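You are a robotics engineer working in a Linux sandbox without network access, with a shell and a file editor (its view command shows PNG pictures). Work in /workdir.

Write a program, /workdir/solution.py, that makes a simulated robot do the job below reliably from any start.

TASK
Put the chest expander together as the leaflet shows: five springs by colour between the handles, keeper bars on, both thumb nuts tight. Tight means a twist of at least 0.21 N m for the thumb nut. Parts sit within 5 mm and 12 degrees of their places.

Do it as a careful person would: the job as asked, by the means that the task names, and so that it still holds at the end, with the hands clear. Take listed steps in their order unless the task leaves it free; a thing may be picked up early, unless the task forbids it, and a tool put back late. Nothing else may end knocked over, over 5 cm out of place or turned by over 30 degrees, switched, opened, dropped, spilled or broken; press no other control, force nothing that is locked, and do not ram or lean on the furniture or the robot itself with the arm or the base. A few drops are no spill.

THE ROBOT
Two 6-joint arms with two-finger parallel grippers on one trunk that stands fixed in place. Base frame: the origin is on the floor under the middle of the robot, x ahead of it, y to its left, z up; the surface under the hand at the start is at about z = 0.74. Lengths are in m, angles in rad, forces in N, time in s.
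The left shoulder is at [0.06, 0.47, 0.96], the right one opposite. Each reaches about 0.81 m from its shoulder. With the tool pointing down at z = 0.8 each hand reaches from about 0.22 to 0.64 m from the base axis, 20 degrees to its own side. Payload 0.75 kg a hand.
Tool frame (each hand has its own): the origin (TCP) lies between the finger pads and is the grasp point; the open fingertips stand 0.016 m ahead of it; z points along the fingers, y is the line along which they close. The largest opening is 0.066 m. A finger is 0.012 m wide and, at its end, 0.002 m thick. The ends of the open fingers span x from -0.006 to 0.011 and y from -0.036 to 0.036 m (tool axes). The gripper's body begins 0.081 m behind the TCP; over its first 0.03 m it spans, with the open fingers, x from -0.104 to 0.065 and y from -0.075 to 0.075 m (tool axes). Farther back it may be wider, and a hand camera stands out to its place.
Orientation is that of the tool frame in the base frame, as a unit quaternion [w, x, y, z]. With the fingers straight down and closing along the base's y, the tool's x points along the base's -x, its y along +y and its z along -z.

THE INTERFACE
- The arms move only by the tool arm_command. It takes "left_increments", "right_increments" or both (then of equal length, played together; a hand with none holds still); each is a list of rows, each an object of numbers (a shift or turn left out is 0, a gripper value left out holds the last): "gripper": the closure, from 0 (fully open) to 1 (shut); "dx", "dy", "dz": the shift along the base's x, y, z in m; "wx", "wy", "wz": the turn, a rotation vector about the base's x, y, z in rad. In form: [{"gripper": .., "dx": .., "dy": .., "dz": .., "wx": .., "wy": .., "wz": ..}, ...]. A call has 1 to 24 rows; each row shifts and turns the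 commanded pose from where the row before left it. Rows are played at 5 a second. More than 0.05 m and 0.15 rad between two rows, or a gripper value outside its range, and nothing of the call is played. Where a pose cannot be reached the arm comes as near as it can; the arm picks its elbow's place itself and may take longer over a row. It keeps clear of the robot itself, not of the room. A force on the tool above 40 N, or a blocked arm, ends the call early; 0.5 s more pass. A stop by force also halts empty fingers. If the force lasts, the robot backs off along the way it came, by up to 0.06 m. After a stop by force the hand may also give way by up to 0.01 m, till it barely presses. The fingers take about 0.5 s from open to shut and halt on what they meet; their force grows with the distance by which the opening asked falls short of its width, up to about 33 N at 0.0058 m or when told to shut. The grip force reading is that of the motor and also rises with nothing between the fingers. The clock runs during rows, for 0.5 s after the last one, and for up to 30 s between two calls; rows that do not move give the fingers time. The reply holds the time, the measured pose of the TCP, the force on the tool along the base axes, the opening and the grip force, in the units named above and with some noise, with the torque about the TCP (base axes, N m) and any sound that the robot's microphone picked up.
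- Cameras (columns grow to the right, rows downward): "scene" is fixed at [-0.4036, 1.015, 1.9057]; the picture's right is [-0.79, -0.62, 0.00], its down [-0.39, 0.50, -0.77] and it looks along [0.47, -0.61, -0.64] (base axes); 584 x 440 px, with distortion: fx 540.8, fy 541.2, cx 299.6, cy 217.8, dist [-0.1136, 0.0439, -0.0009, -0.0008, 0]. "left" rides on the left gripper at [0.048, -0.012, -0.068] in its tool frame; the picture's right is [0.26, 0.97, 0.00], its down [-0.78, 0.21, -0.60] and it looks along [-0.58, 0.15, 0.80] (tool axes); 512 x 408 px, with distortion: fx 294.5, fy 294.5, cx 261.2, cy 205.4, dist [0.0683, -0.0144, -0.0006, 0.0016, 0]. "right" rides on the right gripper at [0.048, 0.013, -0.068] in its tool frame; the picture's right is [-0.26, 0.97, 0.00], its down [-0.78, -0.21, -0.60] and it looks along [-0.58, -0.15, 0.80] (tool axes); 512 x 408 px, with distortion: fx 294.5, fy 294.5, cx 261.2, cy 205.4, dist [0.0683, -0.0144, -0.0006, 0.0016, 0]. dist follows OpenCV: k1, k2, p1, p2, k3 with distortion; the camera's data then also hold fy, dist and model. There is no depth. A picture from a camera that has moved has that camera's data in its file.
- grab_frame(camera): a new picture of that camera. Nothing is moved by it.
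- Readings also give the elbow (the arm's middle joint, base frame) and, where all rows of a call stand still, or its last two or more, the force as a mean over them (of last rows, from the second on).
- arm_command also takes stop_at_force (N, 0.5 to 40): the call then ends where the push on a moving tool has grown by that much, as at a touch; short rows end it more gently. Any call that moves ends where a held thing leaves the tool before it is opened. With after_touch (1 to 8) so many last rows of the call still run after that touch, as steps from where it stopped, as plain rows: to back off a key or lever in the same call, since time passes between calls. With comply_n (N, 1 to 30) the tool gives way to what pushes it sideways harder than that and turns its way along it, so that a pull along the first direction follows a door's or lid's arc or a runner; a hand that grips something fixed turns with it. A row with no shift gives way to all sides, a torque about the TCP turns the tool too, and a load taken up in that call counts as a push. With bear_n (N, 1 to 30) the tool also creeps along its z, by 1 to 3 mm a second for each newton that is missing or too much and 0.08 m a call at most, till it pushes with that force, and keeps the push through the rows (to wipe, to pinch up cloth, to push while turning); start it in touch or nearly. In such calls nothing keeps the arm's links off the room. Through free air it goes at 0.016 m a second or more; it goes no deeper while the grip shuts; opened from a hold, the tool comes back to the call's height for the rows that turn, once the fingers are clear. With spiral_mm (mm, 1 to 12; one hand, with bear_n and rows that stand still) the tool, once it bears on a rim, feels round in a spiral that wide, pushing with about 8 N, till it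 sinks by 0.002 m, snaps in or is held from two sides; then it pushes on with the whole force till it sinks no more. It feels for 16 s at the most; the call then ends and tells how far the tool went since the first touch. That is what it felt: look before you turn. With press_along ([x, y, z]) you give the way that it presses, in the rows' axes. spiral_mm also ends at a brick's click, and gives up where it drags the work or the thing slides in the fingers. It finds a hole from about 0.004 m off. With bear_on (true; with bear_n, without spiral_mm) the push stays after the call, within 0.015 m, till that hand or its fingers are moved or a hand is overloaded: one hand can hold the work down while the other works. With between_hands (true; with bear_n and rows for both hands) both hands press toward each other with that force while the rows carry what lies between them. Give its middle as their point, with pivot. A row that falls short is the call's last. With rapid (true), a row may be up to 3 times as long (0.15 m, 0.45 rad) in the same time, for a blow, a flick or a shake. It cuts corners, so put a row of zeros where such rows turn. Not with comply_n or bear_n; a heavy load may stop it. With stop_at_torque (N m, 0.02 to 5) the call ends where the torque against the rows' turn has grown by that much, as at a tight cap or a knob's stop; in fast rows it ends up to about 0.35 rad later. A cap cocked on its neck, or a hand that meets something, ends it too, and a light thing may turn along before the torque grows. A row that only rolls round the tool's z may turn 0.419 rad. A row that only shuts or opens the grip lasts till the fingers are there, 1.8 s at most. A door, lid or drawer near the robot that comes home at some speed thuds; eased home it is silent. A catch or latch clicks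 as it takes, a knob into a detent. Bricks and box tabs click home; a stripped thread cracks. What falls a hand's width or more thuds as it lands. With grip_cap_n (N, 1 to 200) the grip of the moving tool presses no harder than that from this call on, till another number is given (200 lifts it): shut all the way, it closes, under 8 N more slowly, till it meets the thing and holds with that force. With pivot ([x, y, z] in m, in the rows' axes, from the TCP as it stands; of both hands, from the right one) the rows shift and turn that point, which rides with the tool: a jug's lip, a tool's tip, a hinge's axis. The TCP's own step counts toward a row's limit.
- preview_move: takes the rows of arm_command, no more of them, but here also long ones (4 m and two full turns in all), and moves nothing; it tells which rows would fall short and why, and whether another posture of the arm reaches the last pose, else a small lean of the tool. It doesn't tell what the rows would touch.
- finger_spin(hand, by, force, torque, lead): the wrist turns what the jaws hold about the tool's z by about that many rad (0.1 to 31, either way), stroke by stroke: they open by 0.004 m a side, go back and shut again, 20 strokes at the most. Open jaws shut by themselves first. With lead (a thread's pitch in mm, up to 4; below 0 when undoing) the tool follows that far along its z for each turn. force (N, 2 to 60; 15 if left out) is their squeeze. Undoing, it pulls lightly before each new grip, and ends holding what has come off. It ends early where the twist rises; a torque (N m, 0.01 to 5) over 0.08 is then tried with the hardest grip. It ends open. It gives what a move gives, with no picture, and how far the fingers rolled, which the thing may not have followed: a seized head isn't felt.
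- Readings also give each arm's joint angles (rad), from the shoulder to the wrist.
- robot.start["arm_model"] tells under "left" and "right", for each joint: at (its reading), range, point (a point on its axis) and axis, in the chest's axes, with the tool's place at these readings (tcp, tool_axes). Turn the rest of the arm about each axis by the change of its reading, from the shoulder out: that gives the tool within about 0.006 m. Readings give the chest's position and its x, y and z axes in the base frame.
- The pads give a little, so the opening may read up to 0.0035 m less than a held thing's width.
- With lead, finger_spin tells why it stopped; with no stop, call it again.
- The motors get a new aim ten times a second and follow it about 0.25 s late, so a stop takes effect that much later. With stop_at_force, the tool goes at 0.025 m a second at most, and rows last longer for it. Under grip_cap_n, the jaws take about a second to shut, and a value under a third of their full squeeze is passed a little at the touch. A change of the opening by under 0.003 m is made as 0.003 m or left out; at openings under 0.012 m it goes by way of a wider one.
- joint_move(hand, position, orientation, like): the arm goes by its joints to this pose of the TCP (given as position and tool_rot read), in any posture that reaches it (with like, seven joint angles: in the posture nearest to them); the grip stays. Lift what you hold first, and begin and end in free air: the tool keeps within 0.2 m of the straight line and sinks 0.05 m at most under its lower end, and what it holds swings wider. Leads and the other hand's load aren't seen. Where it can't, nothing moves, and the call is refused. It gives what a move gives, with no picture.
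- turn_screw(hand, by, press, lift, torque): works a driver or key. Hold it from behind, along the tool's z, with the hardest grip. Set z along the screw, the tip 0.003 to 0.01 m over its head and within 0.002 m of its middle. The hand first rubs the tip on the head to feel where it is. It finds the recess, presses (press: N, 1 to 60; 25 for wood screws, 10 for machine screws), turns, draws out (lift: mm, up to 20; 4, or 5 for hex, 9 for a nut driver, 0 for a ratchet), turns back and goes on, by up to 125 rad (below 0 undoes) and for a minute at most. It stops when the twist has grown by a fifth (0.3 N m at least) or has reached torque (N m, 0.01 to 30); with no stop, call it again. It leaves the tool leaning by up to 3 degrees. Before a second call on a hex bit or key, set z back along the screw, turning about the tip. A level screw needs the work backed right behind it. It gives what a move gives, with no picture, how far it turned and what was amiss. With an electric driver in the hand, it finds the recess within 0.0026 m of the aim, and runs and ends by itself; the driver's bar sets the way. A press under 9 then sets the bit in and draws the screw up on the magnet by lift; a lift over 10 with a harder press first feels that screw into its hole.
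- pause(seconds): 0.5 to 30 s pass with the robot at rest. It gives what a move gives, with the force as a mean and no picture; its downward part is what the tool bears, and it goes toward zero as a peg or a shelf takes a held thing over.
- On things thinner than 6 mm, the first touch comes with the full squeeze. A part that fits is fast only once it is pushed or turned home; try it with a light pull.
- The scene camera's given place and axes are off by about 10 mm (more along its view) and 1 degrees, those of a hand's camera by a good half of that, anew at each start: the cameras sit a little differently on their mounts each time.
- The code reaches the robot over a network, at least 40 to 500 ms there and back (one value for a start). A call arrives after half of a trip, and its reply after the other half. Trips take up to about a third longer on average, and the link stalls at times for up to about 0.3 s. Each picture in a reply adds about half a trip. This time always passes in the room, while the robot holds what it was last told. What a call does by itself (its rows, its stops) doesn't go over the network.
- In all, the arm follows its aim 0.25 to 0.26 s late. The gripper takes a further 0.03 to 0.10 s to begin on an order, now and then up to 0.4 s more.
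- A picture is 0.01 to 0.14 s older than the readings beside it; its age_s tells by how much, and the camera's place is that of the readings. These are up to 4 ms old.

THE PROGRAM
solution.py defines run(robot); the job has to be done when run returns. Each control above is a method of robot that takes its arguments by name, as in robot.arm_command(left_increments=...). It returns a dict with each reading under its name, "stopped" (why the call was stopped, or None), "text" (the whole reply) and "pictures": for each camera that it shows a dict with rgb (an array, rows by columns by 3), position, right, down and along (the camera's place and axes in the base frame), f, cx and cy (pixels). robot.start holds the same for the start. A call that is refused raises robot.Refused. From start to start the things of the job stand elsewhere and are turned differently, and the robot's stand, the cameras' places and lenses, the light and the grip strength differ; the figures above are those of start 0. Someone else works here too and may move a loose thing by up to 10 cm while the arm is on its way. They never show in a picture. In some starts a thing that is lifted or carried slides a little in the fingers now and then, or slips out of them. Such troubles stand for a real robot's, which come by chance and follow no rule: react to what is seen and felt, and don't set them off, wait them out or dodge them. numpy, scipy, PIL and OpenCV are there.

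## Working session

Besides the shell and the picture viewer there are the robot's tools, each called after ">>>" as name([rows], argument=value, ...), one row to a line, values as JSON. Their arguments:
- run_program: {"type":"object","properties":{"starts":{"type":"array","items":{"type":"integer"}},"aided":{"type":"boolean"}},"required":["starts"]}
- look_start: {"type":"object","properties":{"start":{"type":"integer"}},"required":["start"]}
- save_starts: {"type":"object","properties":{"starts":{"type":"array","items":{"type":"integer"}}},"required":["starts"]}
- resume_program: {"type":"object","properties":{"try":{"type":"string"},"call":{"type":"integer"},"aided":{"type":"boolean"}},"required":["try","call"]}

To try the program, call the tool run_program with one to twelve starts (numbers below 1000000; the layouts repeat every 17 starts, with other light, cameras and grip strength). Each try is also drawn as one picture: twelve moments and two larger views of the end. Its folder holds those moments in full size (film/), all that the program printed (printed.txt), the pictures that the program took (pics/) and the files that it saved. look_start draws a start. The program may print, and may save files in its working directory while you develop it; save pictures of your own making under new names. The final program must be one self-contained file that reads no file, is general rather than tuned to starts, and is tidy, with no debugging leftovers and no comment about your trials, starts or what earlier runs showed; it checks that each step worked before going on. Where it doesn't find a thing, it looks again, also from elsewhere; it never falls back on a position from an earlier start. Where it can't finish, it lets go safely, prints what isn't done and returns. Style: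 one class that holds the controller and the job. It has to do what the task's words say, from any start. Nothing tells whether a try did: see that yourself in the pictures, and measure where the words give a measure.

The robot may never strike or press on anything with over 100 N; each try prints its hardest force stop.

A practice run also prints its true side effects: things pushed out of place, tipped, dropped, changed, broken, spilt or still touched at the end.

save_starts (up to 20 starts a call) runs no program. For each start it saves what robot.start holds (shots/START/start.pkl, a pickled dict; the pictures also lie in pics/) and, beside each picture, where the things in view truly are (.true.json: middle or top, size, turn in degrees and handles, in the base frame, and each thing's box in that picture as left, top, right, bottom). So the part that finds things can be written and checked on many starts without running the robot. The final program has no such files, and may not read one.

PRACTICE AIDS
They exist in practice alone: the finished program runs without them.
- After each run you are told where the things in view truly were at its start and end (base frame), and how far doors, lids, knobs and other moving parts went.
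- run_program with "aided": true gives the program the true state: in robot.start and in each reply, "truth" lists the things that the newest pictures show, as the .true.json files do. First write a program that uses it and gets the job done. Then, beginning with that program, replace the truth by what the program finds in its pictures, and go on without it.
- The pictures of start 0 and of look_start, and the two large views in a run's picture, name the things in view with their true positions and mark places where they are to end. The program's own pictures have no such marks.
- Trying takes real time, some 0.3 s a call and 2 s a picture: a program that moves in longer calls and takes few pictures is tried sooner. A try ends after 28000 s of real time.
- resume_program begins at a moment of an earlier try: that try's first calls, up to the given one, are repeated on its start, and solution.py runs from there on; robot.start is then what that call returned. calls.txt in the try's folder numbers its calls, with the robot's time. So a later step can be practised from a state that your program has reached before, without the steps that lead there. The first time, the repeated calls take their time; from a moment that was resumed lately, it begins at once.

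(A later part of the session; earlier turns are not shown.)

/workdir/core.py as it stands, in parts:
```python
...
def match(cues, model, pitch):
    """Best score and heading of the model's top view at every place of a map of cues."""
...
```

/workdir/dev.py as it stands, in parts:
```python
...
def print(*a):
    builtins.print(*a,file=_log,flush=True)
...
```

```bash
cd /workdir && cat src/f_job.py
```

```text
    # -------------------------------------------------------------- handles, springs and keepers

    def watch(self, arm):
        """Points an arm's camera along the springs, from beyond the pegs of its handle."""
        handle = arm.handle.pose
        pose = self.viewpoint(arm, carry(handle, (0, 0, 0.02)), 0.2, yaw_of(handle) + np.pi, (0.4, 0.25))
        if pose is None:
            raise RuntimeError("the handle is out of reach")
        if np.abs(twist(inverse(pose) @ self.tool(arm)) / ([0.015] * 3 + [0.1] * 3)).max() > 1:
            self.travel(arm, pose)

    def inspect(self, *parts):
        """Looks at both handles and at these parts from both ends of the expander."""
        unseen = self.handles + list(parts)
        for arm in self.arms:
            self.watch(arm)
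            self.grip(arm, self.OPEN)
            self.look(arm, *self.handles, *[part for part in parts if part is not self.other(arm).nut])
            unseen = [part for part in unseen if id(part) not in self.view.fits]
        self.miss_parts(unseen)

    @staticmethod
    def miss_parts(parts):
        for part in parts:
            part.missing = not part.holder
        if parts:
            raise RuntimeError(f"a {parts[0].name} cannot be made out")

    def first_place(self):
        return self.site @ flat(0.12, 0, 0, np.pi)

    def put_first(self):
        """Lays the first handle at the site, which is chosen anew by all that has been seen so far."""
        self.site = self.choose_site()
        self.bring(self.handles[0], self.first_place, self.left, 0.001)
        if not self.handles[0].missing:
            self.relate(self.handles[0])

    def is_first_laid(self):
        """Whether the first handle is at the site and leaves room for the second; each try asks for less room."""
        middle = self.level(self.handles[0].pose) @ flat(0.12, 0, 0)
        return (self.off(self.handles[0], self.first_place()) < 0.015
                and self.room(middle[:2, 3], yaw_of(middle)) > 0.004 - 0.001 * self.tries["the first handle"])

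    def facing(self):
        """The second handle's place."""
        return self.level(self.handles[0].pose) @ flat(0.24, 0, 0, np.pi)

    def pegs(self, spring):
        """Where the spring's eyes belong: right, then left."""
        y = 0.028 * (self.springs.index(spring) - 2)
        return np.array([carry(arm.handle.pose, (0, arm.side * y, 0.01125)) for arm in (self.right, self.left)])

    def span(self, spring):
        """By how much the spring's pegs are farther apart than its eyes."""
        return np.linalg.norm(np.diff(self.pegs(spring), axis=0)) - 0.24

    def mismatch(self):
        """How far the pegs are from a spring's length apart; sideways counts half."""
        second, place = self.handles[1].pose, self.facing()
        return max(*[abs(self.span(spring)) for spring in self.springs], np.linalg.norm((second - place)[:3, 3]) / 2,
                   0.02 * abs(wrap(yaw_of(second) - yaw_of(place))))

    def seat(self, part):
        """The part's pose in the finished expander."""
        if part in self.springs:
            right, left = self.pegs(part)
            return flat(*(left + right) / 2, np.arctan2(*(left - right)[1::-1]))
        lot, height = (self.keepers, 0.0125) if part in self.keepers else (self.nuts, 0.022)
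        return self.level(self.handles[lot.index(part)].pose) @ flat(0, 0, height)

    def is_seated(self, part):
        """Whether a part is on its pegs; a nut may still be high on its stud."""
        if part not in self.parts:
            return True
        if part.pose is None or part.holder:
            return False
        if part in self.springs:
            eyes = carry(part.pose, EYES)
            return min(np.linalg.norm(order - self.pegs(part), axis=1).max() for order in (eyes, eyes[::-1])) < 0.005
        if part in self.nuts:
            x, y, z = (inverse(self.seat(part)) @ part.pose)[:3, 3]
            return np.hypot(x, y) < 0.004 and z < 0.0098
        return self.off(part, self.seat(part)) < 0.004

    def way_to_seat(self, part, arm):
        """The way for an arm to take a part straight to its seat: nuts held upright, springs by their right end."""
        seat = self.seat(part)

        def suits(hold, end):
            if part in self.springs:
                return (inverse(seat) @ end @ hold.pose)[0, 3] < -0.07
            return not hold.lean and (part in self.keepers or not hold.tilt)

        return self.best_way(part, seat, arm, suits)

    def in_the_way(self, part):
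        work = self.footprint([SimpleNamespace(model=WHOLE)], [self.site])
        return (self.footprint([part], margin=0.01) & work).any()

    def park(self, part, arm):
        spot = self.slot(part) if part in self.springs else self.parking(part, arm)
        self.bring(part, lambda: spot, arm)

    def mate(self, part, arm, marks, entry, depth, bite):
        """Picks a part and lowers it over its pegs, from the entry's height over its seat to the depth, bite by bite."""
        way, other = self.way_to_seat(part, arm), self.other(arm)
        if way is None:
            raise RuntimeError("it is out of reach")
        turned = inverse(self.seat(part)) @ way.goal
        handles, seen = (arm.handle, (other if part in self.springs else arm).handle), set()
        self.pick(part, way)
        if part not in self.nuts:
            self.watch(other)

        def goal(rise):
            return self.carrying(arm, self.seat(part) @ turned, rise)

        def gaps():
            return carry(self.place(part), marks) - carry(self.seat(part) @ turned, marks)

        def observe(what, *needed):
            seen.discard(id(part))
            self.check_hold(arm, arm.handle)
            seen.update(self.view.fits)
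            if part not in self.nuts:
                self.look(other, part, *self.handles)
                seen.update(self.view.fits)
            self.report(what, part, mm(gaps()).ravel(), six(part.pose @ arm.hold.pose))
            self.miss_parts([thing for thing in (part, *needed) if id(thing) not in seen])
            if abs(self.tool(arm)[2, 2]) < 0.85 or abs(part.pose[1, 2] - arm.hold.pose[2, 1]) > 0.35:
                raise RuntimeError("it sits askew in the hand")
            if part in self.springs and abs(self.span(part)) > 0.003:
                raise RuntimeError("the handles have shifted")

        self.travel(arm, goal(0.075), pace=0.6)
        observe("high")
        self.move(arm, goal(entry + 0.02), pace=0.6)
        for _ in range(4):
            observe("over")
            self.move(arm, goal(entry + 0.007), pace=0.5)
            for _ in range(3):
                self.settle(arm, goal(entry + 0.003), 0.001, carry(part.pose, marks), tries=6)
                observe("hover", *handles)
                if np.linalg.norm(gaps()[:, :2], axis=1).max() < 0.0017:
                    break
            self.settle(arm, goal(entry + 0.003), 0.0007, carry(part.pose, marks), 0.002)
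            aside = np.eye(4)
            for k in range(8):
                target = max(depth, min(gaps()[:, 2].mean(), entry) - bite)
                self.nudge(arm, aside @ goal(target), carry(part.pose, marks), touch=True, pace=0.1)
                height = gaps()[:, 2].mean()
                self.report("lowered", part, mm(gaps()).ravel(), self.reply[arm.name + "_contact_force"])
                if height < depth + 0.003:
                    break
                if height > target + 0.6 * bite:
                    aside = frame(turn((0, 0, 2.4 * k))[0] * 0.0004 * np.sqrt(k))
                    self.settle(arm, aside @ goal(height + 0.002), 0.0007, carry(part.pose, marks), tries=4)
            self.doubt[part.at, part.at] += self.slid(part, 0.5)
            observe("down")
            if np.linalg.norm(gaps()[:, :2], axis=1).max() < 0.004 and gaps()[:, 2].max() < depth + 0.0043 and (
                    part in self.springs or self.place(part)[2, 2] > 0.99):
                return
            self.move(arm, raised(self.tool(arm), entry + 0.012 - gaps()[:, 2].min()), pace=0.4)
        raise RuntimeError("it does not go on")

    def put_on(self, part, arm, marks, entry):
        self.mate(part, arm, marks, entry, 0.002, 0.006)
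        self.let_go(arm)
        part.missing = not self.look(arm, part, *self.handles)
        self.report("sits", part, six(inverse(self.seat(part)) @ part.pose), self.is_seated(part), mm(self.mismatch()))

    def put_spring(self, spring):
        self.put_on(spring, self.right, EYES, 0.023 if spring is self.springs[2] else 0.012)

    def put_keeper(self, arm):
        """Puts a keeper bar on, if all springs prove to be on. What is then fixed needs no place of its own."""
        if all(keeper in self.parts for keeper in self.keepers):
            self.inspect(*self.springs)
            self.report("inspected", arm.keeper, [self.is_seated(spring) for spring in self.springs])
            if not all(map(self.is_seated, self.springs)):
                raise RuntimeError("a spring is off its pegs")
        if not self.is_seated(arm.keeper):
            self.put_on(arm.keeper, arm, HOLES, 0.0205)
        if arm.keeper.missing or not self.is_seated(arm.keeper):
            raise RuntimeError("it does not lie on its pegs")
        self.parts.remove(arm.keeper)
        arm.handle.model = self.barred
        if self.other(arm).keeper not in self.parts:
            self.table &= ~self.footprint(self.springs, margin=0.02)
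            self.parts = [part for part in self.parts if part not in self.springs]

    # -------------------------------------------------------------------------------- the nuts

    def start_nut(self, arm):
        """Sets a nut on its stud and gives it a first turn while pressing."""
        self.mate(arm.nut, arm, np.zeros((1, 3)), 0.0115, 0.0055, 0.003)
        self.hand_over(arm.nut, None)
        arm.part = None
        if self.tool(arm)[2, 2] < -0.995:
            self.roll(arm, min(self.wound(arm) + 2.9, 2.0), 0.25)
        self.grip(arm, 0.048)
        self.rise(arm)
        self.shake([arm.handle], 0.002)
        self.shake([arm.nut], 0.002, 0.002)
        arm.nut.missing = not self.look(arm, arm.nut, arm.handle)
        self.report("started", arm.nut, six(inverse(self.seat(arm.nut)) @ arm.nut.pose))

    def steady(self, arm):
        """Holds a handle by its grip, so that the other hand can turn a nut against it."""
        way = self.best_way(arm.handle, arm.handle.pose, arm, lambda hold, end: not hold.tilt and not hold.lean)
        if way is None:
            raise RuntimeError("the handle is out of reach")
        self.grasp(arm.handle, way)
        arm.part = None
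        self.relax(arm)

    def tie(self, arm):
        """Tells the filter that a nut sits upright on its stud."""
        def expect():
            rates = self.place_rates(arm.nut) - self.place_rates(arm.handle)
            return inverse(arm.handle.pose) @ arm.nut.pose, adjoint(inverse(arm.nut.pose)) @ rates

        pose = expect()[0]
        self.fuse(expect, flat(0, 0, pose[2, 3], yaw_of(pose)), spread(1 / 0.0003, 1 / 0.0003, 0, 1 / 0.01, 1 / 0.01, 0))

    def jostle(self, arm, held=False):
        """Allows for a nut and its handle having moved together; while held, the nut has followed the fingers."""
        shift = frame((carry(self.tool(arm), self.NUT) - arm.nut.pose[:3, 3]) * (held, held, 0))
        arm.nut.pose, arm.handle.pose = shift @ arm.nut.pose, shift @ arm.handle.pose
        self.shake([arm.nut], 0.003, 0.0015)
        self.shake([arm.handle], 0.003)
        self.rests(arm.handle, TABLE, 0.001)
        self.tie(arm)

    def see_nut(self, arm):
        """Looks at a nut on its stud, or at least at its handle."""
        if not self.look(arm, arm.nut, arm.handle) and id(arm.handle) not in self.view.fits:
            self.miss_parts([arm.nut, arm.handle])
        self.check_nut(arm)

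    def check_nut(self, arm):
        if not self.is_seated(arm.nut):
            arm.down = False
            raise RuntimeError("it is not on its stud")
        self.tie(arm)

    def height(self, nut):
        return (nut.pose - self.seat(nut))[2, 3]

    def nut_pose(self, arm, yaw):
        """The tool pose for turning a nut, with the fingertips clear of the keeper."""
        x, y, z = self.seat(arm.nut)[:3, 3]
        return downward((x, y, max(z, arm.nut.pose[2, 3])), yaw) @ frame(-self.NUT)

    def take_nut(self, arm, wound, force):
        """Winds the open hand back, centres it on the nut and shuts it."""
        self.roll(arm, self.wound(arm) - wound)
        self.see_nut(arm)
        goal = self.nut_pose(arm, yaw_of(self.tool(arm)))
        self.settle(arm, goal, 0.0012, tries=6)
        self.relax(arm)
        self.report("take", arm.nut, mm(self.height(arm.nut)), mm(carry(inverse(self.tool(arm)), arm.nut.pose[:3, 3])), six(arm.handle.pose), self.lap())
        if np.linalg.norm(self.miss(arm, goal)) > 0.005:
            raise RuntimeError("the fingers do not get to it")
        self.grip(arm, 0.0, grip_cap_n=force)
        if not 0.021 < arm.width < 0.03:
            raise RuntimeError("the fingers missed it")

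    def leave_nut(self, arm):
        self.jostle(arm, held=True)
        self.release(arm)

    def come_to_nut(self, arm):
        """Takes hold of the far handle with the other hand, and lowers the open fingers round a nut."""
        self.steady(self.other(arm))
        yaw = yaw_of(arm.handle.pose) + np.pi
        self.travel(arm, raised(self.nut_pose(arm, yaw), 0.02))
        self.grip(arm, 0.048)
        arm.drag = arm.drag or np.mean([self.inch(arm) for _ in range(10)])
        self.jostle(arm)
        self.see_nut(arm)
        self.move(arm, raised(self.nut_pose(arm, yaw), 0.003), pace=0.5)

    def hands_off(self, arm):
        """Lets go of the far handle, lifts both hands and looks at the expander and the nut."""
        self.rise(self.other(arm))
        self.rise(arm)
        self.jostle(arm)
        self.rests(arm.handle, TABLE)
        self.inspect(arm.nut)
        self.check_nut(arm)
        self.report("square", arm.nut, mm(self.height(arm.nut)), mm(self.skew(arm)), mm(self.skew(self.other(arm))), mm(self.span(self.springs[2])))

    def run_down(self, arm):
        """Turns a nut stroke by stroke with a light grip until it bears on the keeper. Keeps the stud in its place."""
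        self.come_to_nut(arm)
        home, low = self.level(arm.handle.pose), 0
        for _ in range(14):
            self.take_nut(arm, 2.9, 20)
            height = self.height(arm.nut)
            aside = carry(inverse(home), carry(self.tool(arm), self.NUT))[1]
            shift = -aside * home[:3, 1] * (abs(aside) > 0.004) - (0, 0, 0.003 * (height > 0.0063))
            if shift.any():
                self.nudge(arm, frame(shift) @ self.tool(arm), touch=True, pace=0.5)
            stopped = self.roll(arm, self.wound(arm) + 2.9, 0.25, stop_at_torque=0.07)
            self.report("stroke", arm.nut, mm(shift), mm(self.miss(arm, self.nut_pose(arm, 0))), self.wound(arm), arm.width, self.tq(arm))
            self.leave_nut(arm)
            low += height < 0.0015
            if stopped or low > 2:
                break
        self.hands_off(arm)
        arm.down = self.height(arm.nut) < 0.0025
        if not arm.down:
            raise RuntimeError("it does not run down")

    def skew(self, arm):
        """How far the other handle's stud lies beside the middle line of an arm's handle."""
        return (inverse(self.level(self.place(arm.handle))) @ self.place(self.other(arm).handle))[1, 3]

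    def square(self, arm):
        """Takes up the play of the eyes, which sets the handles parallel. The first nut to be tight also fixes
        the angle of the springs, so until then the holding hand steers that angle. Gives the skew it has reached."""
        other = self.other(arm)
        push = self.place(other.handle)[:3, 0] * (0.008 if other.tight else -0.008)
        for _ in range(2):
            self.nudge(other, frame(push) @ self.tool(other), touch=True, pace=0.4)
            self.report("drawn", arm.nut, six(self.place(other.handle)), mm(self.miss(arm, self.nut_pose(arm, 0))), self.reply[other.name + "_contact_force"], self.reply[arm.name + "_contact_force"])
        for _ in range(0 if other.tight else 5):
            for hand in self.arms:
                self.doubt[hand.at_play, hand.at_play] += np.diag(self.PLAY ** 2)       # the links give under the pull
            self.look(other, other.handle)
            self.jostle(arm, held=True)
            self.see_nut(arm)
            self.report("skew", arm.nut, mm(self.skew(arm)), mm(self.skew(other)), mm(carry(inverse(self.tool(arm)), arm.nut.pose[:3, 3])))
            if id(arm.handle) not in self.view.fits or abs(self.skew(arm) - self.bent) < 0.0015:
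                break
            self.roll(other, np.clip(0.8 * (self.bent - self.skew(arm)) / 0.325, -0.1, 0.1), 0.03)
        torque = self.reply[other.name + "_moment"][2]
        if not other.tight and torque > -0.1:
            self.roll(other, -(min(torque, 0.35) + 0.15) / self.STIFFNESS)       # it leans against the coming twist
            self.report("leans", arm.nut, torque, self.reply[other.name + "_moment"][2])
        return self.skew(arm)

    def inch(self, arm):
        """Turns the wrist on by a little and gives its motor's torque."""
        self.roll(arm, 0.06, still=2)
        return -chain(arm, arm.joints)[0][:3, 2] @ self.reply[arm.name + "_moment"]

    def tighten(self, arm):
        """Turns the held nut in until the twist is ample or the fingers slip. Gives the greatest twist."""
        readings, twists, pulling = [], np.zeros(1), True
        while self.wound(arm) > -2.9 and not arm.adrift and arm.width > 0.021:
            readings.append(self.inch(arm) - arm.drag)
            twists = np.convolve(readings, np.ones(3) / 3)
            if twists.max() > 1.7 * self.TWIST or (twists > 0.8 * self.TWIST).sum() >= 10:
                break
            if pulling and twists.max() > 0.6 * self.TWIST:
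                self.relax(self.other(arm))
                pulling = False
        self.report("tightened", arm.nut, arm.drag, np.round(readings, 2), twists.max(), self.wound(arm), arm.width)
        return twists.max()

    def fasten(self, arm):
        """Backs a nut off, squares the expander and tightens the nut."""
        self.come_to_nut(arm)
        self.take_nut(arm, 1.0, 200)
        self.roll(arm, -1.5, 0.15)
        reached = self.square(arm)
        greatest = self.tighten(arm)
        self.leave_nut(arm)
        self.hands_off(arm)
        if greatest < 1.2 * self.TWIST or self.height(arm.nut) > 0.003:
            arm.down = greatest > 0.5 * self.TWIST and self.height(arm.nut) < 0.003
            raise RuntimeError("it does not get tight")
        error = self.skew(arm) - self.SPARE
        if not self.other(arm).tight and abs(error) > self.leeway:
            self.bent, self.leeway = np.clip((self.bent + reached - error) / 2, -0.007, 0.005), self.leeway * 1.15
            raise RuntimeError("the expander is out of square")
        arm.tight = True

    def turning_place(self, arm):
        """A place on an arm's emptied board where the hand has room to tilt sideways, along the pose's x."""
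        middle = self.boards[self.arms.index(arm)].pose[:3, 3]
        spot = min((middle + (x, arm.side * 0.04, BOARD) for x in np.linspace(-0.06, 0.06, 5)),
                   key=lambda spot: abs(self.distance(arm, spot[:2]) - 0.43))
        return flat(*spot, np.arctan2(*(spot - arm.points[1])[1::-1]) + arm.side * 1.3)

    def turn_up(self, arm):
        """Takes a tumbled nut to a turning place, or there tips it back by up to a quarter turn."""
        nut, model = arm.nut, arm.nut.model
        if self.distance(arm, self.turning_place(arm)[:2, 3]) > 0.52:
            arm = self.other(arm)
        spot = self.turning_place(arm)
        if not model.period:
            self.forget(nut, flat(*nut.pose[:3, 3], yaw_of(spot)), self.shaken(nut, 0.002, 0.001))
        if np.linalg.norm((nut.pose - spot)[:3, 3]) > 0.03 or abs(wrap(yaw_of(nut.pose) - yaw_of(spot))) > 0.35:
            self.bring(nut, lambda: spot, arm)
            return
        self.pick(nut, SimpleNamespace(arm=arm, hold=model.slanted))
        middle = frame((0, 0, model.middle * 1e-3))
        goal = nut.home @ middle @ frame(rotation=(0, -min(model.angle, 1.38), 0)) @ inverse(middle)
        goal = raised(goal, nut.home[2, 3] - carry(goal, model.points)[:, 2].min())
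        self.move(arm, self.carrying(arm, goal, 0.03), pace=0.6)
        self.check_hold(arm)
        self.move(arm, self.carrying(arm, goal, 0.005), pace=0.5)
        self.settle(arm, self.carrying(arm, goal, 0.0005), 0.005, height=0.001, tries=5)
        self.report("tipped", nut, six(inverse(goal) @ self.place(nut)), self.reply[arm.name + "_contact_force"])
        self.let_go(arm)
        self.find(nut, afresh=True)
        self.report("now", nut, nut.model.angle, six(nut.pose))

    # --------------------------------------------------------------------------------- the job

    def plan(self):
        """Finds all parts, chooses where to build and gives each arm the handle, keeper and nut of its end."""
        self.survey()
        self.handles.sort(key=lambda handle: handle.pose[1, 3])
        self.relate(self.handles[0])
        self.site = self.choose_site()
        for lot in (self.keepers, self.nuts):
            lot.sort(key=lambda part: -self.distance(self.right, part.pose[:2, 3]))
        for arm, handle, keeper, nut in zip(self.arms, self.handles, self.keepers, self.nuts):
            arm.handle, arm.keeper, arm.nut = handle, keeper, nut

    def steps(self):
        """The steps that are not done, as name, part and action, in the leaflet's order."""
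        first, second = self.handles
        bare = all(keeper in self.parts for keeper in self.keepers)
        loose = [k for k in (2, 1, 3, 0, 4) if bare and not self.is_seated(self.springs[k])]
        if loose and self.mismatch() > (0.0017 if len(loose) == 5 else 0.0024):
            if len(loose) == 5 and not self.is_first_laid():
                yield "the first handle", first, self.put_first
            yield "the second handle", second, partial(self.bring, second, self.facing, self.right, 0.0007, True)
        for arm in self.arms:
            for part in (arm.keeper, arm.nut):
                if not self.is_seated(part) and (loose and self.in_the_way(part)
                                                 or not part.model.angle and not self.way_to_seat(part, arm)):
                    yield f"fetching the {arm.name} {part.name}", part, partial(self.park, part, arm)
        for k in loose:
            spring, name = self.springs[k], f"spring {k + 1} ({self.springs[k].name})"
            if k == loose[0] and not self.way_to_seat(spring, self.right):
                yield "fetching " + name, spring, partial(self.park, spring, self.right)
            yield name, spring, partial(self.put_spring, spring)
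        for arm in self.arms:
            if arm.keeper in self.parts:
                yield f"the {arm.name} keeper bar", arm.keeper, partial(self.put_keeper, arm)
        for arm in self.arms:
            if arm.nut.model.angle:
                yield f"turning up the {arm.name} thumb nut", arm.nut, partial(self.turn_up, arm)
            if not arm.down and not self.is_seated(arm.nut):
                yield f"putting on the {arm.name} thumb nut", arm.nut, partial(self.start_nut, arm)
            if not arm.down:
                yield f"running down the {arm.name} thumb nut", arm.nut, partial(self.run_down, arm)
            if not arm.tight:
                yield f"tightening the {arm.name} thumb nut", arm.nut, partial(self.fasten, arm)

    def empty_hands(self):
        """Brings both hands up, open and empty; what they hold is laid down."""
        for arm in self.arms:
            self.rise(arm)
            part = arm.part
            if part and arm.width < arm.hold.width - 0.006:
                self.hand_over(part, None)
                arm.part, part.missing = None, True
            elif part:
                home = self.slot(part) if part in self.springs else part.home
                home = min(self.alike(part, home), key=lambda pose: strain(arm, self.carrying(arm, pose)))
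                self.lay(arm, lambda: home)
            if arm.width < self.OPEN - 0.004:
                self.grip(arm, self.OPEN)
        for arm in self.arms:
            arm.adrift |= np.abs(arm.bias - self.SAG)[[0, 3, 4, 5]].max() > 0.013
            if arm.adrift:
                self.rest(arm)

    def slot(self, spring):
        """A free place for a spring on the rails of its board."""
        slots = [self.boards[1].pose @ flat(0, 0.042 * k, 0.01925) for k in range(-2, 3)]
        others = np.array([other.pose[:3, 3] for other in self.springs if other is not spring and other.pose is not None])
        return max(slots, key=lambda slot: np.linalg.norm(others - slot[:3, 3], axis=1).min())

    def next_step(self, failures):
        """Finds whatever has gone missing and does the first step that is not done."""
        self.empty_hands()
        if self.site is None:
            self.plan()
        suspect = self.undone[0][1] if failures % 3 == 2 else None
        for arm in self.arms if suspect else ():
            self.doubt[arm.at_offsets, arm.at_offsets] += np.eye(6) * 0.005 ** 2
        for part in self.parts:
            if part.pose is None or part.missing or part is suspect:
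                self.find(part, afresh=part is suspect)
        self.undone = list(self.steps())
        for name, _, action in self.undone[:1]:
            print("Next:", name)
            self.tries[name] += 1
            action()

    def work(self):
        failures = 0
        while self.undone and failures < 10 and max(self.tries.values(), default=0) < 16:
            failures = 0 if self.attempt(partial(self.next_step, failures)) else failures + 1
        for action in (self.empty_hands, self.empty_hands, partial(self.rest, self.left), partial(self.rest, self.right)):
            self.attempt(action)
        names = [name for name, _, _ in self.undone]
        print("Not done: " + ", ".join(names) if names else "The chest expander is put together.")

    def attempt(self, action):
        """Tells whether the action went through."""
        try:
            action()
        except (RuntimeError, self.robot.Refused) as trouble:
            print("Trouble:", trouble)
            return False
        return True
```

```bash
cd /workdir && cat src/z_dev.py src/x4.py src/x10.py build.py ed.py t11.py t25.py mont.py; ls runs | tail -15; df -h . | tail -1
```

```text
import pickle, time, traceback, builtins
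_log=open('log.txt','w') if __name__!='dev' else None
def print(*a):
    builtins.print(*a,file=_log,flush=True)
T0=time.time()
np.set_printoptions(suppress=True, linewidth=220)
def overlay(job,view,scale=1):
    im=cv2.resize(np.clip(view.image,0,255).astype(np.uint8),None,fx=scale,fy=scale,interpolation=cv2.INTER_CUBIC)
    job.stage(view)
    for p in job.parts:
        if p.pose is None: continue
        T=inverse(job.camera(view.arm))@job.place(p); ch=outline(p.model,inverse(T)[:3,3]); P=carry(T,p.model.points[ch]); P=P[job.in_sight(view,P,view.things)]
        for u in project(view,P): im[min(int((u[1]+.5)*scale),im.shape[0]-1),min(int((u[0]+.5)*scale),im.shape[1]-1)]=(0,255,0) if id(p) in view.fits else (255,0,255)
    return im
def mm(x): return (np.asarray(x)*1e3).round(1)
def six(T): t=twist(T); return np.r_[t[:3]*1e3,np.degrees(t[3:])].round(1)
OLD_GAINS={}
def undistort(arm,picture): return cv2.remap(picture["rgb"].astype(np.float32), *arm.grid, cv2.INTER_CUBIC, None, cv2.BORDER_REPLICATE)
class Dev(Expander):
    calls=0; looks=0; moves=None; keep=True
    def __init__(s,robot):
        super().__init__(robot); s._models=[p.model for p in s.parts]+[s.barred]+s.attitudes[1:]
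    def state(s):
        d={k:v for k,v in s.__dict__.items() if k not in('robot','view','moves','reply','_models','keep','undone','start0','limit','attitudes')}
        import io
        f=io.BytesIO(); p=pickle.Pickler(f); big={id(q):('model',i) for i,q in enumerate(s._models)}; big.update({id(a.grid):('grid',i) for i,a in enumerate(s.arms)})
        p.persistent_id=lambda o: big.get(id(o)); p.dump(d); return f.getvalue()
    def restore(s,b):
        import io
        u=pickle.Unpickler(io.BytesIO(b)); u.persistent_load=lambda k: s._models[k[1]] if k[0]=='model' else s.arms[k[1]].grid
        s.__dict__.update(u.load())
        for a in s.arms:
            if not hasattr(a,'gains'): a.gains=OLD_GAINS.get(a.name)
    def call(s,control,**a):
        s.calls+=1; r=super().call(control,**a)
        if s.moves is None: s.moves=[]
        s.moves.append(dict(call=s.calls,control=control,stopped=r['stopped'],**{a.name:dict(q=a.joints,aim=a.aim,bias=a.bias,F=r[a.name+'_contact_force'],M=r[a.name+'_moment'],part=bool(a.part)) for a in s.arms}))
        if r['stopped']: print('  STOP',s.calls,r['stopped'][:200])
        if 'sound' in r['text'].lower() or 'heard' in r['text'].lower(): print('  SOUND',s.calls,[l for l in r['text'].split('\n') if 'sound' in l.lower() or 'heard' in l.lower()])
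        return r
    def drive(s,arm,target,*a,**k):
        q0=arm.joints; ok=super().drive(arm,target,*a,**k)
        if s.moves is None: s.moves=[]
        s.moves.append(dict(h=arm.name,q0=q0,q=arm.joints,aim=arm.aim,target=target,a=a,bias=arm.bias,band=arm.band,k=k,F=s.reply[arm.name+'_contact_force']))
        return ok
    def picture(s,arm):
        s.call("pause", seconds=0.5); picture=s.robot.grab_frame(camera=arm.name)["pictures"][arm.name]
        s.calls+=1; s.looks+=1
        if s.keep: pickle.dump(dict(state=s.state(),arm=arm.name,picture=picture),open(f'L{s.calls:04d}.pkl','wb'))
        return undistort(arm,picture)
    def study(s,v,wanted=()):
        ok=super().study(v,wanted)
        print(f'   L{s.calls}',v.arm.name[0],'ok' if ok else 'FAIL',' '.join(f"{'*' if p in wanted else ''}{p.name[:2]}"+(f"{v.fits[id(p)].support*100:.0f}/{getattr(v.fits[id(p)],'level','n')}/{getattr(v.fits[id(p)],'surprise',0):.0f}" if id(p) in v.fits else '--') for p in s.parts if id(p) in v.fits or p in wanted))
        cv2.imwrite(f'L{s.calls:04d}.jpg',overlay(s,v)[...,::-1],[1,92]); return ok
    def report(s,what,part,*a): print(s.calls,what,part.name,*a)
    limit=7000
    def next_step(s,failures):
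        if time.time()-T0>s.limit: raise TimeoutError('dev limit')
        s.mark(str(s.calls)); finish(s); print('STEP',s.lap()); super().next_step(failures)
    def plan(s):
        super().plan(); print('site',six(s.site)); cv2.imwrite('map.png',draw_map(s)[...,::-1])
    def tq(s,arm): return round(-float(chain(arm,arm.joints)[0][:3,2]@s.reply[arm.name+'_moment']),3)
    def lap(s): return f"t {s.reply['clock']:.0f} wall {time.time()-T0:.0f}"
    def mark(s,name):
        pickle.dump(dict(state=s.state(),start={k:v for k,v in s.start0.items() if k!='truth'}),open(f'M_{name}.pkl','wb')); print('MARK',name,s.calls,'t',s.reply['clock'])
def begin(robot,resume=None,cls=None):
    cls=cls or Dev
    if resume:
        old_gains(resume.rsplit('/',1)[0]); d=pickle.load(open(resume,'rb')); job=cls(SimpleNamespace(start=d['start'])); job.restore(d['state']); job.robot=robot; job.start0=d['start']
        job.call('pause',seconds=0.5)
    else:
        job=cls(robot); job.start0=robot.start; pickle.dump(robot.start,open('start.pkl','wb'))
    return job
def finish(job): pickle.dump(job.moves,open('moves.pkl','wb'))

def draw_map(s,extra=()):
    im=np.zeros(s.table.shape+(3,),np.uint8); im[s.table]=(120,120,120); im[s.footprint(s.boards)]=(200,180,130); im[s.footprint([p for p in s.parts if p not in s.boards and not p.holder])]=(255,60,60)
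    for e in extra: im[e]=(60,200,255)
    for a in s.arms: cv2.circle(im,tuple(np.rint((a.points[1][:2]-MAP_CORNER)/MAP_PITCH).astype(int)),int(0.595/MAP_PITCH),(0,255,0),1)
    return im.transpose(1,0,2)[::-1,::-1]
def old_gains(run):
    import glob
    OLD_GAINS.clear()
    for f in sorted(glob.glob(run+'/L*.pkl'))[:14]:
        d=pickle.load(open(f,'rb'))
        if d['arm'] not in OLD_GAINS: OLD_GAINS[d['arm']]=white_balance(d['picture']['rgb'].astype(np.float32))
def load(run,n,cls=None):
    old_gains(run)
    d=pickle.load(open(f'{run}/L{n:04d}.pkl','rb')); s=(cls or Dev)(SimpleNamespace(start=pickle.load(open(run+'/start.pkl','rb')))); s.restore(d['state']); s.keep=False
    arm=s.left if d['arm']=='left' else s.right
    im=undistort(arm,d['picture'])
    if arm.gains is None: arm.gains=white_balance(im)
    return s,s.masked(arm,im)
def run(robot):
    s=begin(robot); s.keep=True
    try: s.work()
    except Exception: traceback.print_exc()
    s.mark('end'); finish(s); builtins.print('UNDONE',[u[0] for u in s.undone],s.lap())
def run(robot):
    s=begin(robot,'/workdir/runs/024_start26/M_982.pkl'); s.keep=True
    try: s.work()
    except Exception: traceback.print_exc()
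    s.mark('end'); finish(s); builtins.print('UNDONE',[u[0] for u in s.undone],s.lap())
import sys
def build(files,out):
    open(out,'w').write(''.join(open('src/'+f).read() for f in files))
if __name__=='__main__':
    import glob,os
    core=sorted(os.path.basename(f) for f in glob.glob('src/[a-f]_*.py'))
    build(core,'core.py'); build(core+['z_dev.py'],'dev.py')
    if len(sys.argv)>1: build(core+sys.argv[1:],'solution.py')
def sub(f,a,b):
    s=open('/workdir/src/'+f).read(); assert s.count(a)==1,(f,a,s.count(a)); open('/workdir/src/'+f,'w').write(s.replace(a,b))
import pickle,numpy as np,sys
from dev import *
run=sys.argv[1]; a,b=map(int,sys.argv[2:4])
d=pickle.load(open(run+'/M_end.pkl','rb')); s=Dev(SimpleNamespace(start=d['start'])); s.restore(d['state'])
m=pickle.load(open(run+'/moves.pkl','rb'))
import builtins
def pos(arm,q):
    arm.joints=q; T=s.tool(arm); return np.r_[T[:3,3]*1e3,np.degrees(yaw_of(T))].round(0).astype(int)
for r in m:
    if 'call' in r and a<=r['call']<=b:
        o=[]
        for arm in s.arms:
            e=r[arm.name]; o+= [pos(arm,e['q']),np.rint((e['aim']-e['q'])*1e3).astype(int),np.rint(e['F']).astype(int)]
        builtins.print(r['call'],r['control'][:3],'S' if r['stopped'] else ' ',*o)
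builtins.print([mm(a.bias) for a in s.arms],[mm(a.band) for a in s.arms])
import sys,glob,re
from dev import *
import dev
dev.print=lambda *a: None
def loadM(run,k=1):
    ms=sorted(int(x) for x in re.findall(r'M_(\d+)',' '.join(glob.glob(run+'/M_*.pkl'))))
    if len(ms)<=k: return None
    d=pickle.load(open(f'{run}/M_{ms[k]}.pkl','rb')); s=Dev(SimpleNamespace(start=d['start'])); s.restore(d['state']); s.reply=d['start']
    return s if s.site is not None else None
if __name__=='__main__':
  ims=[]
  for run in sorted(glob.glob('runs/02[24]_start*'),key=lambda r:int(r.split('start')[1])%17):
    s=loadM(run)
    if not s: continue
    old=s.site; s.site=s.choose_site()
    d=[s.distance(a,carry(s.site,(a.side*0.12,0,0))[:2]) for a in s.arms]; g=[s.distance(a,carry(s.site,(a.side*0.205,0,0))[:2]) for a in s.arms]
    builtins.print(run[5:],int(run.split('start')[1])%17,six(old)[[0,1,5]],six(s.site)[[0,1,5]],mm(d),mm(g),[mm(s.distance(s.left,k.pose[:2,3])) for k in s.keepers])
    im=np.ascontiguousarray(draw_map(s,[s.footprint([SimpleNamespace(model=WHOLE)],[s.site])])[20:,40:-40]); cv2.putText(im,run[5:],(5,15),0,0.5,(255,255,255)); ims.append(im)
  while len(ims)%4: ims.append(ims[0]*0)
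  cv2.imwrite('tmp/m.png',np.vstack([np.hstack(ims[i:i+4]) for i in range(0,len(ims),4)])[...,::-1])
import sys
from PIL import Image
def mont(files,out,cols=3,scale=1.0,rot=False,crop=None):
    ims=[Image.open(f).convert('RGB') for f in files]
    if crop: ims=[i.crop(crop) for i in ims]
    if rot: ims=[i.rotate(180) for i in ims]
    ims=[i.resize((int(i.width*scale),int(i.height*scale)),Image.LANCZOS) for i in ims]
    w=max(i.width for i in ims);h=max(i.height for i in ims)
    rows=(len(ims)+cols-1)//cols
    M=Image.new('RGB',(w*cols,h*rows))
    for k,i in enumerate(ims): M.paste(i,((k%cols)*w,(k//cols)*h))
    M.save(out)
if __name__=='__main__':
    import argparse
    p=argparse.ArgumentParser();p.add_argument('files',nargs='+');p.add_argument('-o',default='tmp/m.png');p.add_argument('-c',type=int,default=3);p.add_argument('-s',type=float,default=1);p.add_argument('-r',action='store_true');p.add_argument('--crop',type=int,nargs=4)
    a=p.parse_args();mont(a.files,a.o,a.c,a.s,a.r,a.crop)
027_start216
027_start217
027_start220
028_start221
028_start223
028_start224
028_start225
028_start227
028_start229
028_start230
028_start231
028_start232
028_start233
028_start235
028_start236
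/dev/vda        252G   19G   63G  23% /
```

```bash
cd /workdir && cut -c1-220 runs/028_start223/log.txt | head -230
```

```text
MARK 0 0 t 0.0
STEP t 0 wall 0
13 fingers left 3 1.0
   L16 l ok *pa100/n/0
   L19 l ok *pa100/0/1 *ha94/n/0 *ha-- *ke98/n/0 *ke97/n/0 *th96/n/0 *th99/n/0
   L22 l ok *pa100/0/0 *ha90/0/1 *ha-- *ke100/0/1 *ke99/0/1 *th97/0/1 *th95/0/1
   L25 l ok *pa100/0/1 *ha94/0/2 *ha-- *ke98/0/1 *ke99/0/1 *th98/0/1 *th--
   L28 l ok *pa100/0/1 *ha83/0/1 *ha92/n/0 *ke84/0/0 *ke86/0/0 *th87/0/1 *th91/0/1
   L31 l ok *pa100/0/1 *ha87/0/1 *ha90/0/1 *ke-- *ke-- *th-- *th--
40 fingers right 3 0.93
   L43 r ok *da80/n/0
   L46 r ok *da79/0/0 *re78/n/0 *bl77/n/0 *bl72/n/0 *ye85/n/0 *ye85/n/0
   L49 r ok *da78/0/1 *re72/0/1 *bl74/0/1 *bl93/0/1 *ye84/0/1 *ye87/0/1
   L52 r ok *da95/0/1 *re83/0/2 *bl84/0/1 *bl66/0/1 *ye88/0/1 *ye89/0/1
   L56 r ok *da84/0/3 *ha-- *ha-- *re-- *bl64/0/1 *bl73/0/2 *ye73/0/1 *ye80/0/1
   L59 r ok pa91/0/2 *da92/0/2 *ha-- *ha74/0/2 *re-- *bl-- *bl76/1/3 *ye82/1/3 *ye81/1/2
   L62 r ok *da87/0/2 *ha89/0/2
site [412.  28. 740.   0.   0.  90.]
Next: the first handle
   L65 l ok ha98/0/1 *ha90/3/5 ke79/0/2
Trouble: it has been moved
MARK 65 65 t 114.2
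STEP t 114 wall 106
Next: the first handle
   L69 l ok *ha82/0/3
   L72 l ok *ha87/0/3
81 gripped handle 23.4 [ 0.2 -0.8  1.2  0.3  0.5 -0.1]
   L87 l ok *ha85/0/1
87 held handle 23.4 [-0.5 -0.1 -1.2  0.2 -0.3 -0.2]
91 laid handle [ 0.9  0.6  3.8  0.  -0.2 -0. ] [1.9, -2.3, -3.7]
   L97 l ok ha82/0/1 *ha86/0/1
97 lies handle [ 1.2  0.8 -0.  -0.  -0.1 -0.1]
   L101 r ok *da84/0/1 *ha76/0/2
MARK 101 101 t 163.0
STEP t 163 wall 147
Next: the second handle
101 stopover handle left [376.  -4. 740.   0.   0. 180.] 0 0
   L104 l ok *ha93/0/1 ke94/0/2 ke94/0/1 th91/0/1 th95/0/2
   L107 l ok *ha94/0/2 ke97/0/1 ke100/0/2 th86/0/2
114 gripped handle 23.4 [-0.2 -0.7 -1.5  0.3  0.   0. ]
   L122 l ok *ha86/0/0 ha81/0/1
122 held handle 23.4 [ 0.2 -0.   1.3  0.   0.4  0.2]
125 laid handle [ 0.9 -1.6  3.5 -0.2 -0.3  0. ] [-1.9, 2.4, -2.6]
   L131 l ok *ha85/0/2 ha78/0/1
131 lies handle [ 0.8 -0.9 -0.  -0.1 -0.1  0.2]
MARK 131 131 t 207.2
STEP t 207 wall 177
Next: the second handle
   L138 r ok *ha83/2/2 ha79/1/4
   L141 r ok *ha89/0/2 ha83/0/2
148 gripped handle 23.4 [-0.4 -0.6 -2.3 -0.  -0.2 -0. ]
  STOP 149 stopped in row 4 (right hand): the held thing left the tool; the commanded pose is now the measured one
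Trouble: stopped in row 4 (right hand): the held thing left the tool; the commanded pose is now the measured one
MARK 149 149 t 243.2
STEP t 243 wall 196
   L158 l FAIL da78/0/1 *ha--
   L160 l ok da77/0/1 *ha82/n/0
Next: the second handle
   L166 r ok *ha85/1/4 ha78/0/1
   L169 r ok *ha88/0/2 ha80/0/1
176 gripped handle 23.4 [-0.7 -1.2 -2.9  0.1 -0.7 -0. ]
   L183 r ok *ha85/2/5
183 held handle 23.4 [-2.  -2.8  2.6 -0.   0.8 -0.3]
   L186 l ok pa100/0/1 *ha-- *ha100/0/2
192 laid handle [ 0.3 -0.1  1.7  0.1  0.1 -0.1] [6.9, 7.3, -7.8]
   L198 r ok *ha86/0/1 bl89/0/2
198 lies handle [ 1.6  1.1 -0.1  0.  -0.1  0.2]
MARK 198 198 t 317.1
STEP t 317 wall 241
Next: the second handle
   L202 r ok *ha92/0/1 bl78/0/1
   L205 r ok *ha94/0/1
212 gripped handle 23.4 [-0.6 -0.4 -3.5  0.1 -0.1  0.1]
   L215 r ok *ha81/2/5
215 held handle 23.4 [-0.7 -2.9  2.5 -0.2 -0.1  0.5]
   L217 l ok *ha-- *ha88/0/2
227 laid handle [-0.4  1.3  2.   0.1 -0.5 -0.1] [6.3, 6.5, -8.0]
   L233 r ok *ha94/0/1 bl85/0/2
233 lies handle [ 0.1 -0.  -0.1 -0.  -0.1  0.1]
MARK 233 233 t 353.4
STEP t 353 wall 265
Next: fetching the left keeper bar
   L236 l ok *ke97/0/2 ke78/0/1
   L239 l ok *ke83/0/0 ke98/0/1
247 gripped keeper bar 19.4 [-0.6  1.1 -0.1 -0.4 -0.3 -0.1]
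   L253 l ok *ke82/0/1 th89/0/1
253 held keeper bar 19.1 [ 1.4 -2.2  0.5 -8.4 -0.2  0. ]
255 laid keeper bar [-0.5 -0.1  1.8  0.6  0.   0.2] [-7.9, -0.2, 3.5]
   L261 l ok *ke100/0/1
261 lies keeper bar [-1.  -0.   0.   0.  -0.  -0.3]
MARK 261 261 t 388.9
STEP t 389 wall 289
Next: fetching the right keeper bar
261 stopover keeper bar left [376.  16. 740.   0.   0.   0.] 0 0
   L264 l ok *ke99/0/0
   L267 l ok *ke99/0/1
275 gripped keeper bar 19.1 [-0.3  2.  -1.8  0.4  0.  -0. ]
  STOP 276 stopped in row 4 (left hand): the held thing left the tool; the commanded pose is now the measured one
Trouble: stopped in row 4 (left hand): the held thing left the tool; the commanded pose is now the measured one
MARK 276 276 t 407.3
STEP t 407 wall 299
   L285 l FAIL pa100/0/1 ke87/0/1 *ke-- th82/0/1
   L287 l ok pa100/0/1 ke84/0/1 *ke99/n/0 th81/0/1
Next: fetching the right keeper bar
287 stopover keeper bar left [376.  16. 740.   0.   0.   0.] 0 0
   L290 l ok *ke99/0/1
   L293 l ok *ke100/0/1
300 gripped keeper bar 19.1 [ 0.2 -0.2  1.4 -0.5 -0.6 -0. ]
   L306 l ok ha84/0/1 *ke87/0/2
306 held keeper bar 19.1 [ 0.9 -0.   0.5 -0.   0.7 -0. ]
308 laid keeper bar [-0.4 -0.6  3.2 -0.3  0.3  0.3] [-4.3, 4.8, 3.1]
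   L314 l ok ha85/0/1 *ke95/0/1
314 lies keeper bar [ 0.4 -1.9 -0.   0.   0.   0.4]
MARK 314 314 t 461.1
STEP t 461 wall 330
Next: fetching the right keeper bar
   L318 r ok ha76/0/1 *ke100/2/1
   L321 r ok ha73/0/2 *ke98/0/1
Trouble: the fingers do not get to it
MARK 327 327 t 480.1
STEP t 480 wall 340
Next: fetching the right keeper bar
   L332 r ok ha73/0/1 *ke100/0/1
   L335 r ok ha78/0/2 *ke100/0/3
Trouble: the fingers do not get to it
MARK 341 341 t 494.2
STEP t 494 wall 348
   L347 l ok da79/0/0 ha93/0/2 *ke98/n/0
Next: fetching the right keeper bar
   L351 r ok ha78/0/0 *ke99/2/2
   L354 r ok ha75/0/1 *ke95/0/4
Trouble: the fingers do not get to it
MARK 360 360 t 526.6
STEP t 527 wall 366
Next: fetching the right keeper bar
   L365 r ok ha78/0/1 *ke100/1/2
   L368 r ok ha77/0/0 *ke94/2/1
Trouble: the fingers do not get to it
MARK 373 373 t 539.7
STEP t 540 wall 373
Next: fetching the right keeper bar
   L378 r ok ha77/0/1 *ke98/0/2
   L381 r ok ha79/0/1 *ke83/2/2
Trouble: the fingers do not get to it
MARK 390 390 t 556.5
STEP t 556 wall 384
   L396 l ok da76/0/1 ha93/0/1 ha91/0/2 *ke98/n/0
Next: fetching the right keeper bar
   L400 r ok ha78/0/0 *ke100/2/2
   L403 r ok ha80/0/2 *ke99/0/2
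411 gripped keeper bar 19.1 [-3.9  2.5 -2.8  0.9 -0.  -0.5]
   L418 r ok re80/0/3 *ke87/2/5
418 held keeper bar 19.1 [ 2.2 -2.4  3.5 -0.  -0.4 -0.9]
420 laid keeper bar [ 0.2  1.9  3.2  0.5 -0.1 -0. ] [-5.6, -1.4, 2.3]
   L426 r ok re91/0/1 bl100/0/0 *ke100/0/2
426 lies keeper bar [-0.3  1.5 -0.1  0.  -0.1  0.4]
MARK 426 426 t 612.1
STEP t 612 wall 417
Next: fetching the right thumb nut
426 stopover thumb nut left [416.   0. 740.   0.   0. -60.] 0.17 0
   L429 l ok ke93/0/1 th94/0/2 *th89/0/1
   L432 l ok ke85/0/2 th92/0/1 *th84/0/1
436 gripped thumb nut 27.0 [-0.2  0.1 -0.5 -0.  -0.3  0.2]
   L443 l ok ha92/0/1 *th97/0/2
443 held thumb nut 26.6 [ 1.7 -0.1  0.3 -0.1  1.  -0.4]
445 laid thumb nut [ 0.9 -0.1  3.3  0.3  1.   0.5] [-1.5, 4.2, 2.9]
   L451 l ok ha89/0/1 *th94/0/1
451 lies thumb nut [ 2.3 -0.4  0.1 -0.   0.   0.5]
MARK 451 451 t 643.7
STEP t 644 wall 438
Next: fetching the right thumb nut
   L456 r ok ha83/0/4 ha75/0/3 *th91/1/2
   L459 r ok ha82/0/3 *th83/0/2
466 gripped thumb nut 25.2 [-0.7 -5.4 -2.5 -0.3 -0.7  0. ]
   L473 r ok *th94/2/4
473 held thumb nut 25.2 [ 0.5 -2.4 -0.7 -0.3  1.4  0.1]
477 laid thumb nut [-1.3  1.8  5.3 -1.2  0.4  0. ] [-4.3, 0.1, 8.3]
   L483 r ok re94/0/1 bl92/0/1 *th85/0/1
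483 lies thumb nut [-1.6  0.7  0.  -0.  -0.   0. ]
MARK 483 483 t 687.8
STEP t 688 wall 471
Next: spring 3 (red spring)
   L486 r ok *re85/1/3 bl83/0/3 ye78/0/3 ke87/0/2 th97/0/1
   L489 r ok *re82/0/3 bl90/0/3 ye83/0/1 ke89/0/1 th95/0/0
493 gripped red spring 13.0 [ 0.1  0.9 -0.9 -0.2  0.1  0.2]
   L499 r ok *ha84/0/2 ha72/0/3 *re85/0/5
499 held red spring 13.0 [ 0.  -1.7 -1.   0.3  1.4 -0.7]
   L501 l ok *ha71/0/1 *ha90/0/2 *re68/0/2
501 high red spring [ 1.9 -3.3 73.7 -0.1 -3.5 64.6] [-0.  -1.5 -1.1  0.7  1.5 -0.8]
   L504 r ok *ha91/0/2 ha74/0/1 *re86/0/1
504 held red spring 13.0 [-0.  -1.6 -1.   1.1  1.4 -0.8]
   L506 l ok *ha68/0/1 *ha87/0/1 *re73/1/2
506 over red spring [-1.6 -0.7 40.3 -2.2 -0.7 43.8] [ 0.1 -2.  -1.   0.6  0.6 -0.9]
   L515 r ok *ha89/0/1 ha79/0/1 *re81/0/1
515 held red spring 13.0 [ 0.  -2.  -0.8  0.7  0.7 -0.9]
   L517 l ok *ha70/0/1 *ha88/0/2 *re76/0/2
517 hover red spring [ 0.1  1.5 25.2 -0.4  1.5 24.8] [-0.  -2.  -0.7  0.7  0.8 -1. ]
528 lowered red spring [-0.2  0.9 18.5  0.3  0.9 20. ] [5.1, 6.1, -0.1]
529 lowered red spring [-0.6 -1.1 10.7 -0.6 -1.1  9.7] [-11.3, -13.0, 1.8]
530 lowered red spring [-0.4 -0.3  2.4 -0.2 -0.3  2.1] [-7.5, -8.9, 3.3]
   L532 r ok *ha92/0/2 *re87/0/0
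532 held red spring 13.0 [-0.1 -2.1 -0.6  0.4  1.  -1. ]
   L534 l ok *ha65/0/2 *ha87/0/1 *re76/0/2
534 down red spring [-0.2 -0.5  1.1 -0.3 -0.5  1.3] [-0.  -2.  -0.4  0.7  0.6 -1.2]
   L540 r ok *ha88/0/2 *ha73/0/1 *re86/0/1
540 sits red spring [-0.4 -0.3 -0.3 -1.9 -0.1  0. ] True 1.5
MARK 540 540 t 755.7
STEP t 756 wall 532
Next: spring 2 (blue spring)
   L543 r ok *bl86/0/4 ye86/1/2 ye75/0/3 ke85/0/1 th97/0/1
   L546 r ok *bl83/0/3 ye90/0/1 ye82/0/1 ke98/0/1 th93/0/1
552 gripped blue spring 12.2 [ 0.5 -0.7  0.   0.2  0.2  0.4]
   L557 r ok *ha83/3/3 *bl85/3/5
557 held blue spring 11.5 [-6.9 -0.3 -5.2  4.3 18.1 -0.3]
   L559 l ok *ha67/0/1 *ha88/3/2 *bl81/0/4
559 high blue spring [ 34.5  -6.7  89.3  39.1 -26.   -4.5] [-6.6 -0.7 -4.2  5.1 22.2  0.8]
Trouble: the handles have shifted
MARK 559 559 t 782.4
STEP t 782 wall 561
Trouble: the right hand cannot reach [ 0.43 -0.41  0.81]
MARK 560 560 t 788.8
STEP t 789 wall 568
   L563 r FAIL *bl-- ke97/0/2
563 held blue spring 10.4 [-6.6 -0.7 -4.2  5.1 22.2  0.8]
  STOP 565 stopped in row 4 (right hand): the force on the tool passed its limit at 43 N (the readings are from after the stop); the commanded pose is now the measured one
Trouble: stopped in row 4 (right hand): the force on the tool passed its limit at 43 N (the readings are from after the stop); the commanded pose is now the measured one
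MARK 565 565 t 794.6
STEP t 795 wall 577
   L569 r ok *bl82/3/3 ke88/0/2
569 held blue spring 10.4 [ -9.9  -0.4 -13.8   6.6  28.9  -0.1]
```

```bash
cd /workdir && cat > t41.py <<'E'
import re,glob,sys,numpy as np
for run in sorted(glob.glob('runs/%s_start*'%sys.argv[1])):
    L=open(run+'/log.txt').read().split('\n')
    fin=[l for l in L if ' fingers ' in l and 'Trouble' not in l]
    out={'l':[],'r':[]}; arm=None
    for l in L:
        m=re.match(r'\s+L\d+ (\w) ',l)
        if m: arm=m.group(1)
        m=re.match(r'\d+ held (handle|keeper bar|thumb nut|\w+ spring) [\d.]+ \[(.*?)\]',l)
        if m: out[arm].append([float(x) for x in m.group(2).split()][:3])
    print(run[5:],[' '.join(f.split()[2:]) for f in fin],*[(a,np.median(out[a],0).round(1).tolist()) for a in 'lr'])
E
python3 t41.py 028; cat t37.py
```

```text
028_start221 ['left 3 1.0', 'right 3 1.0'] ('l', [0.0, -0.2, -1.0]) ('r', [0.2, 0.3, -1.4])
028_start223 ['left 3 1.0', 'right 3 0.93'] ('l', [0.9, -0.1, 0.5]) ('r', [-0.1, -2.0, -0.8])
028_start224 ['left 3 1.0', 'right 3 0.99'] ('l', [0.7, -0.3, -0.8]) ('r', [0.1, 0.3, -1.3])
028_start225 ['left 3 1.0', 'right 3 0.99'] ('l', [0.6, 0.1, -0.7]) ('r', [-0.2, 0.1, -1.4])
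028_start227 ['left 3 1.0', 'right 3 0.87', 'right 4 0.95'] ('l', [0.3, -0.2, 0.8]) ('r', [-0.6, 0.2, 0.3])
028_start229 ['left 3 1.0', 'right 3 1.0'] ('l', [0.0, -0.0, -0.1]) ('r', [0.1, 0.2, 0.2])
028_start230 ['left 3 1.0', 'right 3 1.0'] ('l', [-0.4, -0.1, -0.3]) ('r', [0.5, 0.2, -1.5])
028_start231 ['left 3 0.99', 'right 3 0.9', 'right 4 0.96'] ('l', [0.4, -0.0, 0.1]) ('r', [-0.4, 0.1, -0.7])
028_start232 ['left 3 1.0', 'right 3 0.97'] ('l', [0.5, -0.3, 0.7]) ('r', [0.6, 0.1, -1.1])
028_start233 ['left 3 1.0', 'right 3 1.0'] ('l', [0.1, -0.1, -0.2]) ('r', [-0.4, 0.1, -0.7])
028_start235 ['left 3 1.0', 'right 3 1.0'] ('l', [0.2, -0.1, -0.7]) ('r', [0.2, 0.2, -0.8])
028_start236 ['left 3 0.99', 'right 3 0.98'] ('l', [-0.2, -0.2, -1.1]) ('r', [-0.3, 0.2, -0.9])
import sys,glob
from dev import *
import dev
dev.print=lambda *a: None
for run in sorted(glob.glob(sys.argv[1])):
    st=pickle.load(open(run+'/start.pkl','rb')); fs=sorted(glob.glob(run+'/L*.pkl')); ds=[pickle.load(open(f,'rb')) for f in fs[:16]]
    e=pickle.load(open(run+'/M_end.pkl','rb')); se=Dev(SimpleNamespace(start=st)); se.restore(e['state'])
    for k,name in enumerate(('left','right')):
        o=[]
        for first in (0,2):
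            s=Dev(SimpleNamespace(start=st)); arm=s.arms[k]; m0=arm.mount; s.report=lambda *a: o.append(a[3])
            ims=[undistort(arm,d['picture']) for d in ds if d['arm']==name][first:first+3]
            s.find_fingers(arm,ims); o.append(six(inverse(se.arms[k].mount)@arm.mount))
        builtins.print(run[5:],name[0],*o)
```

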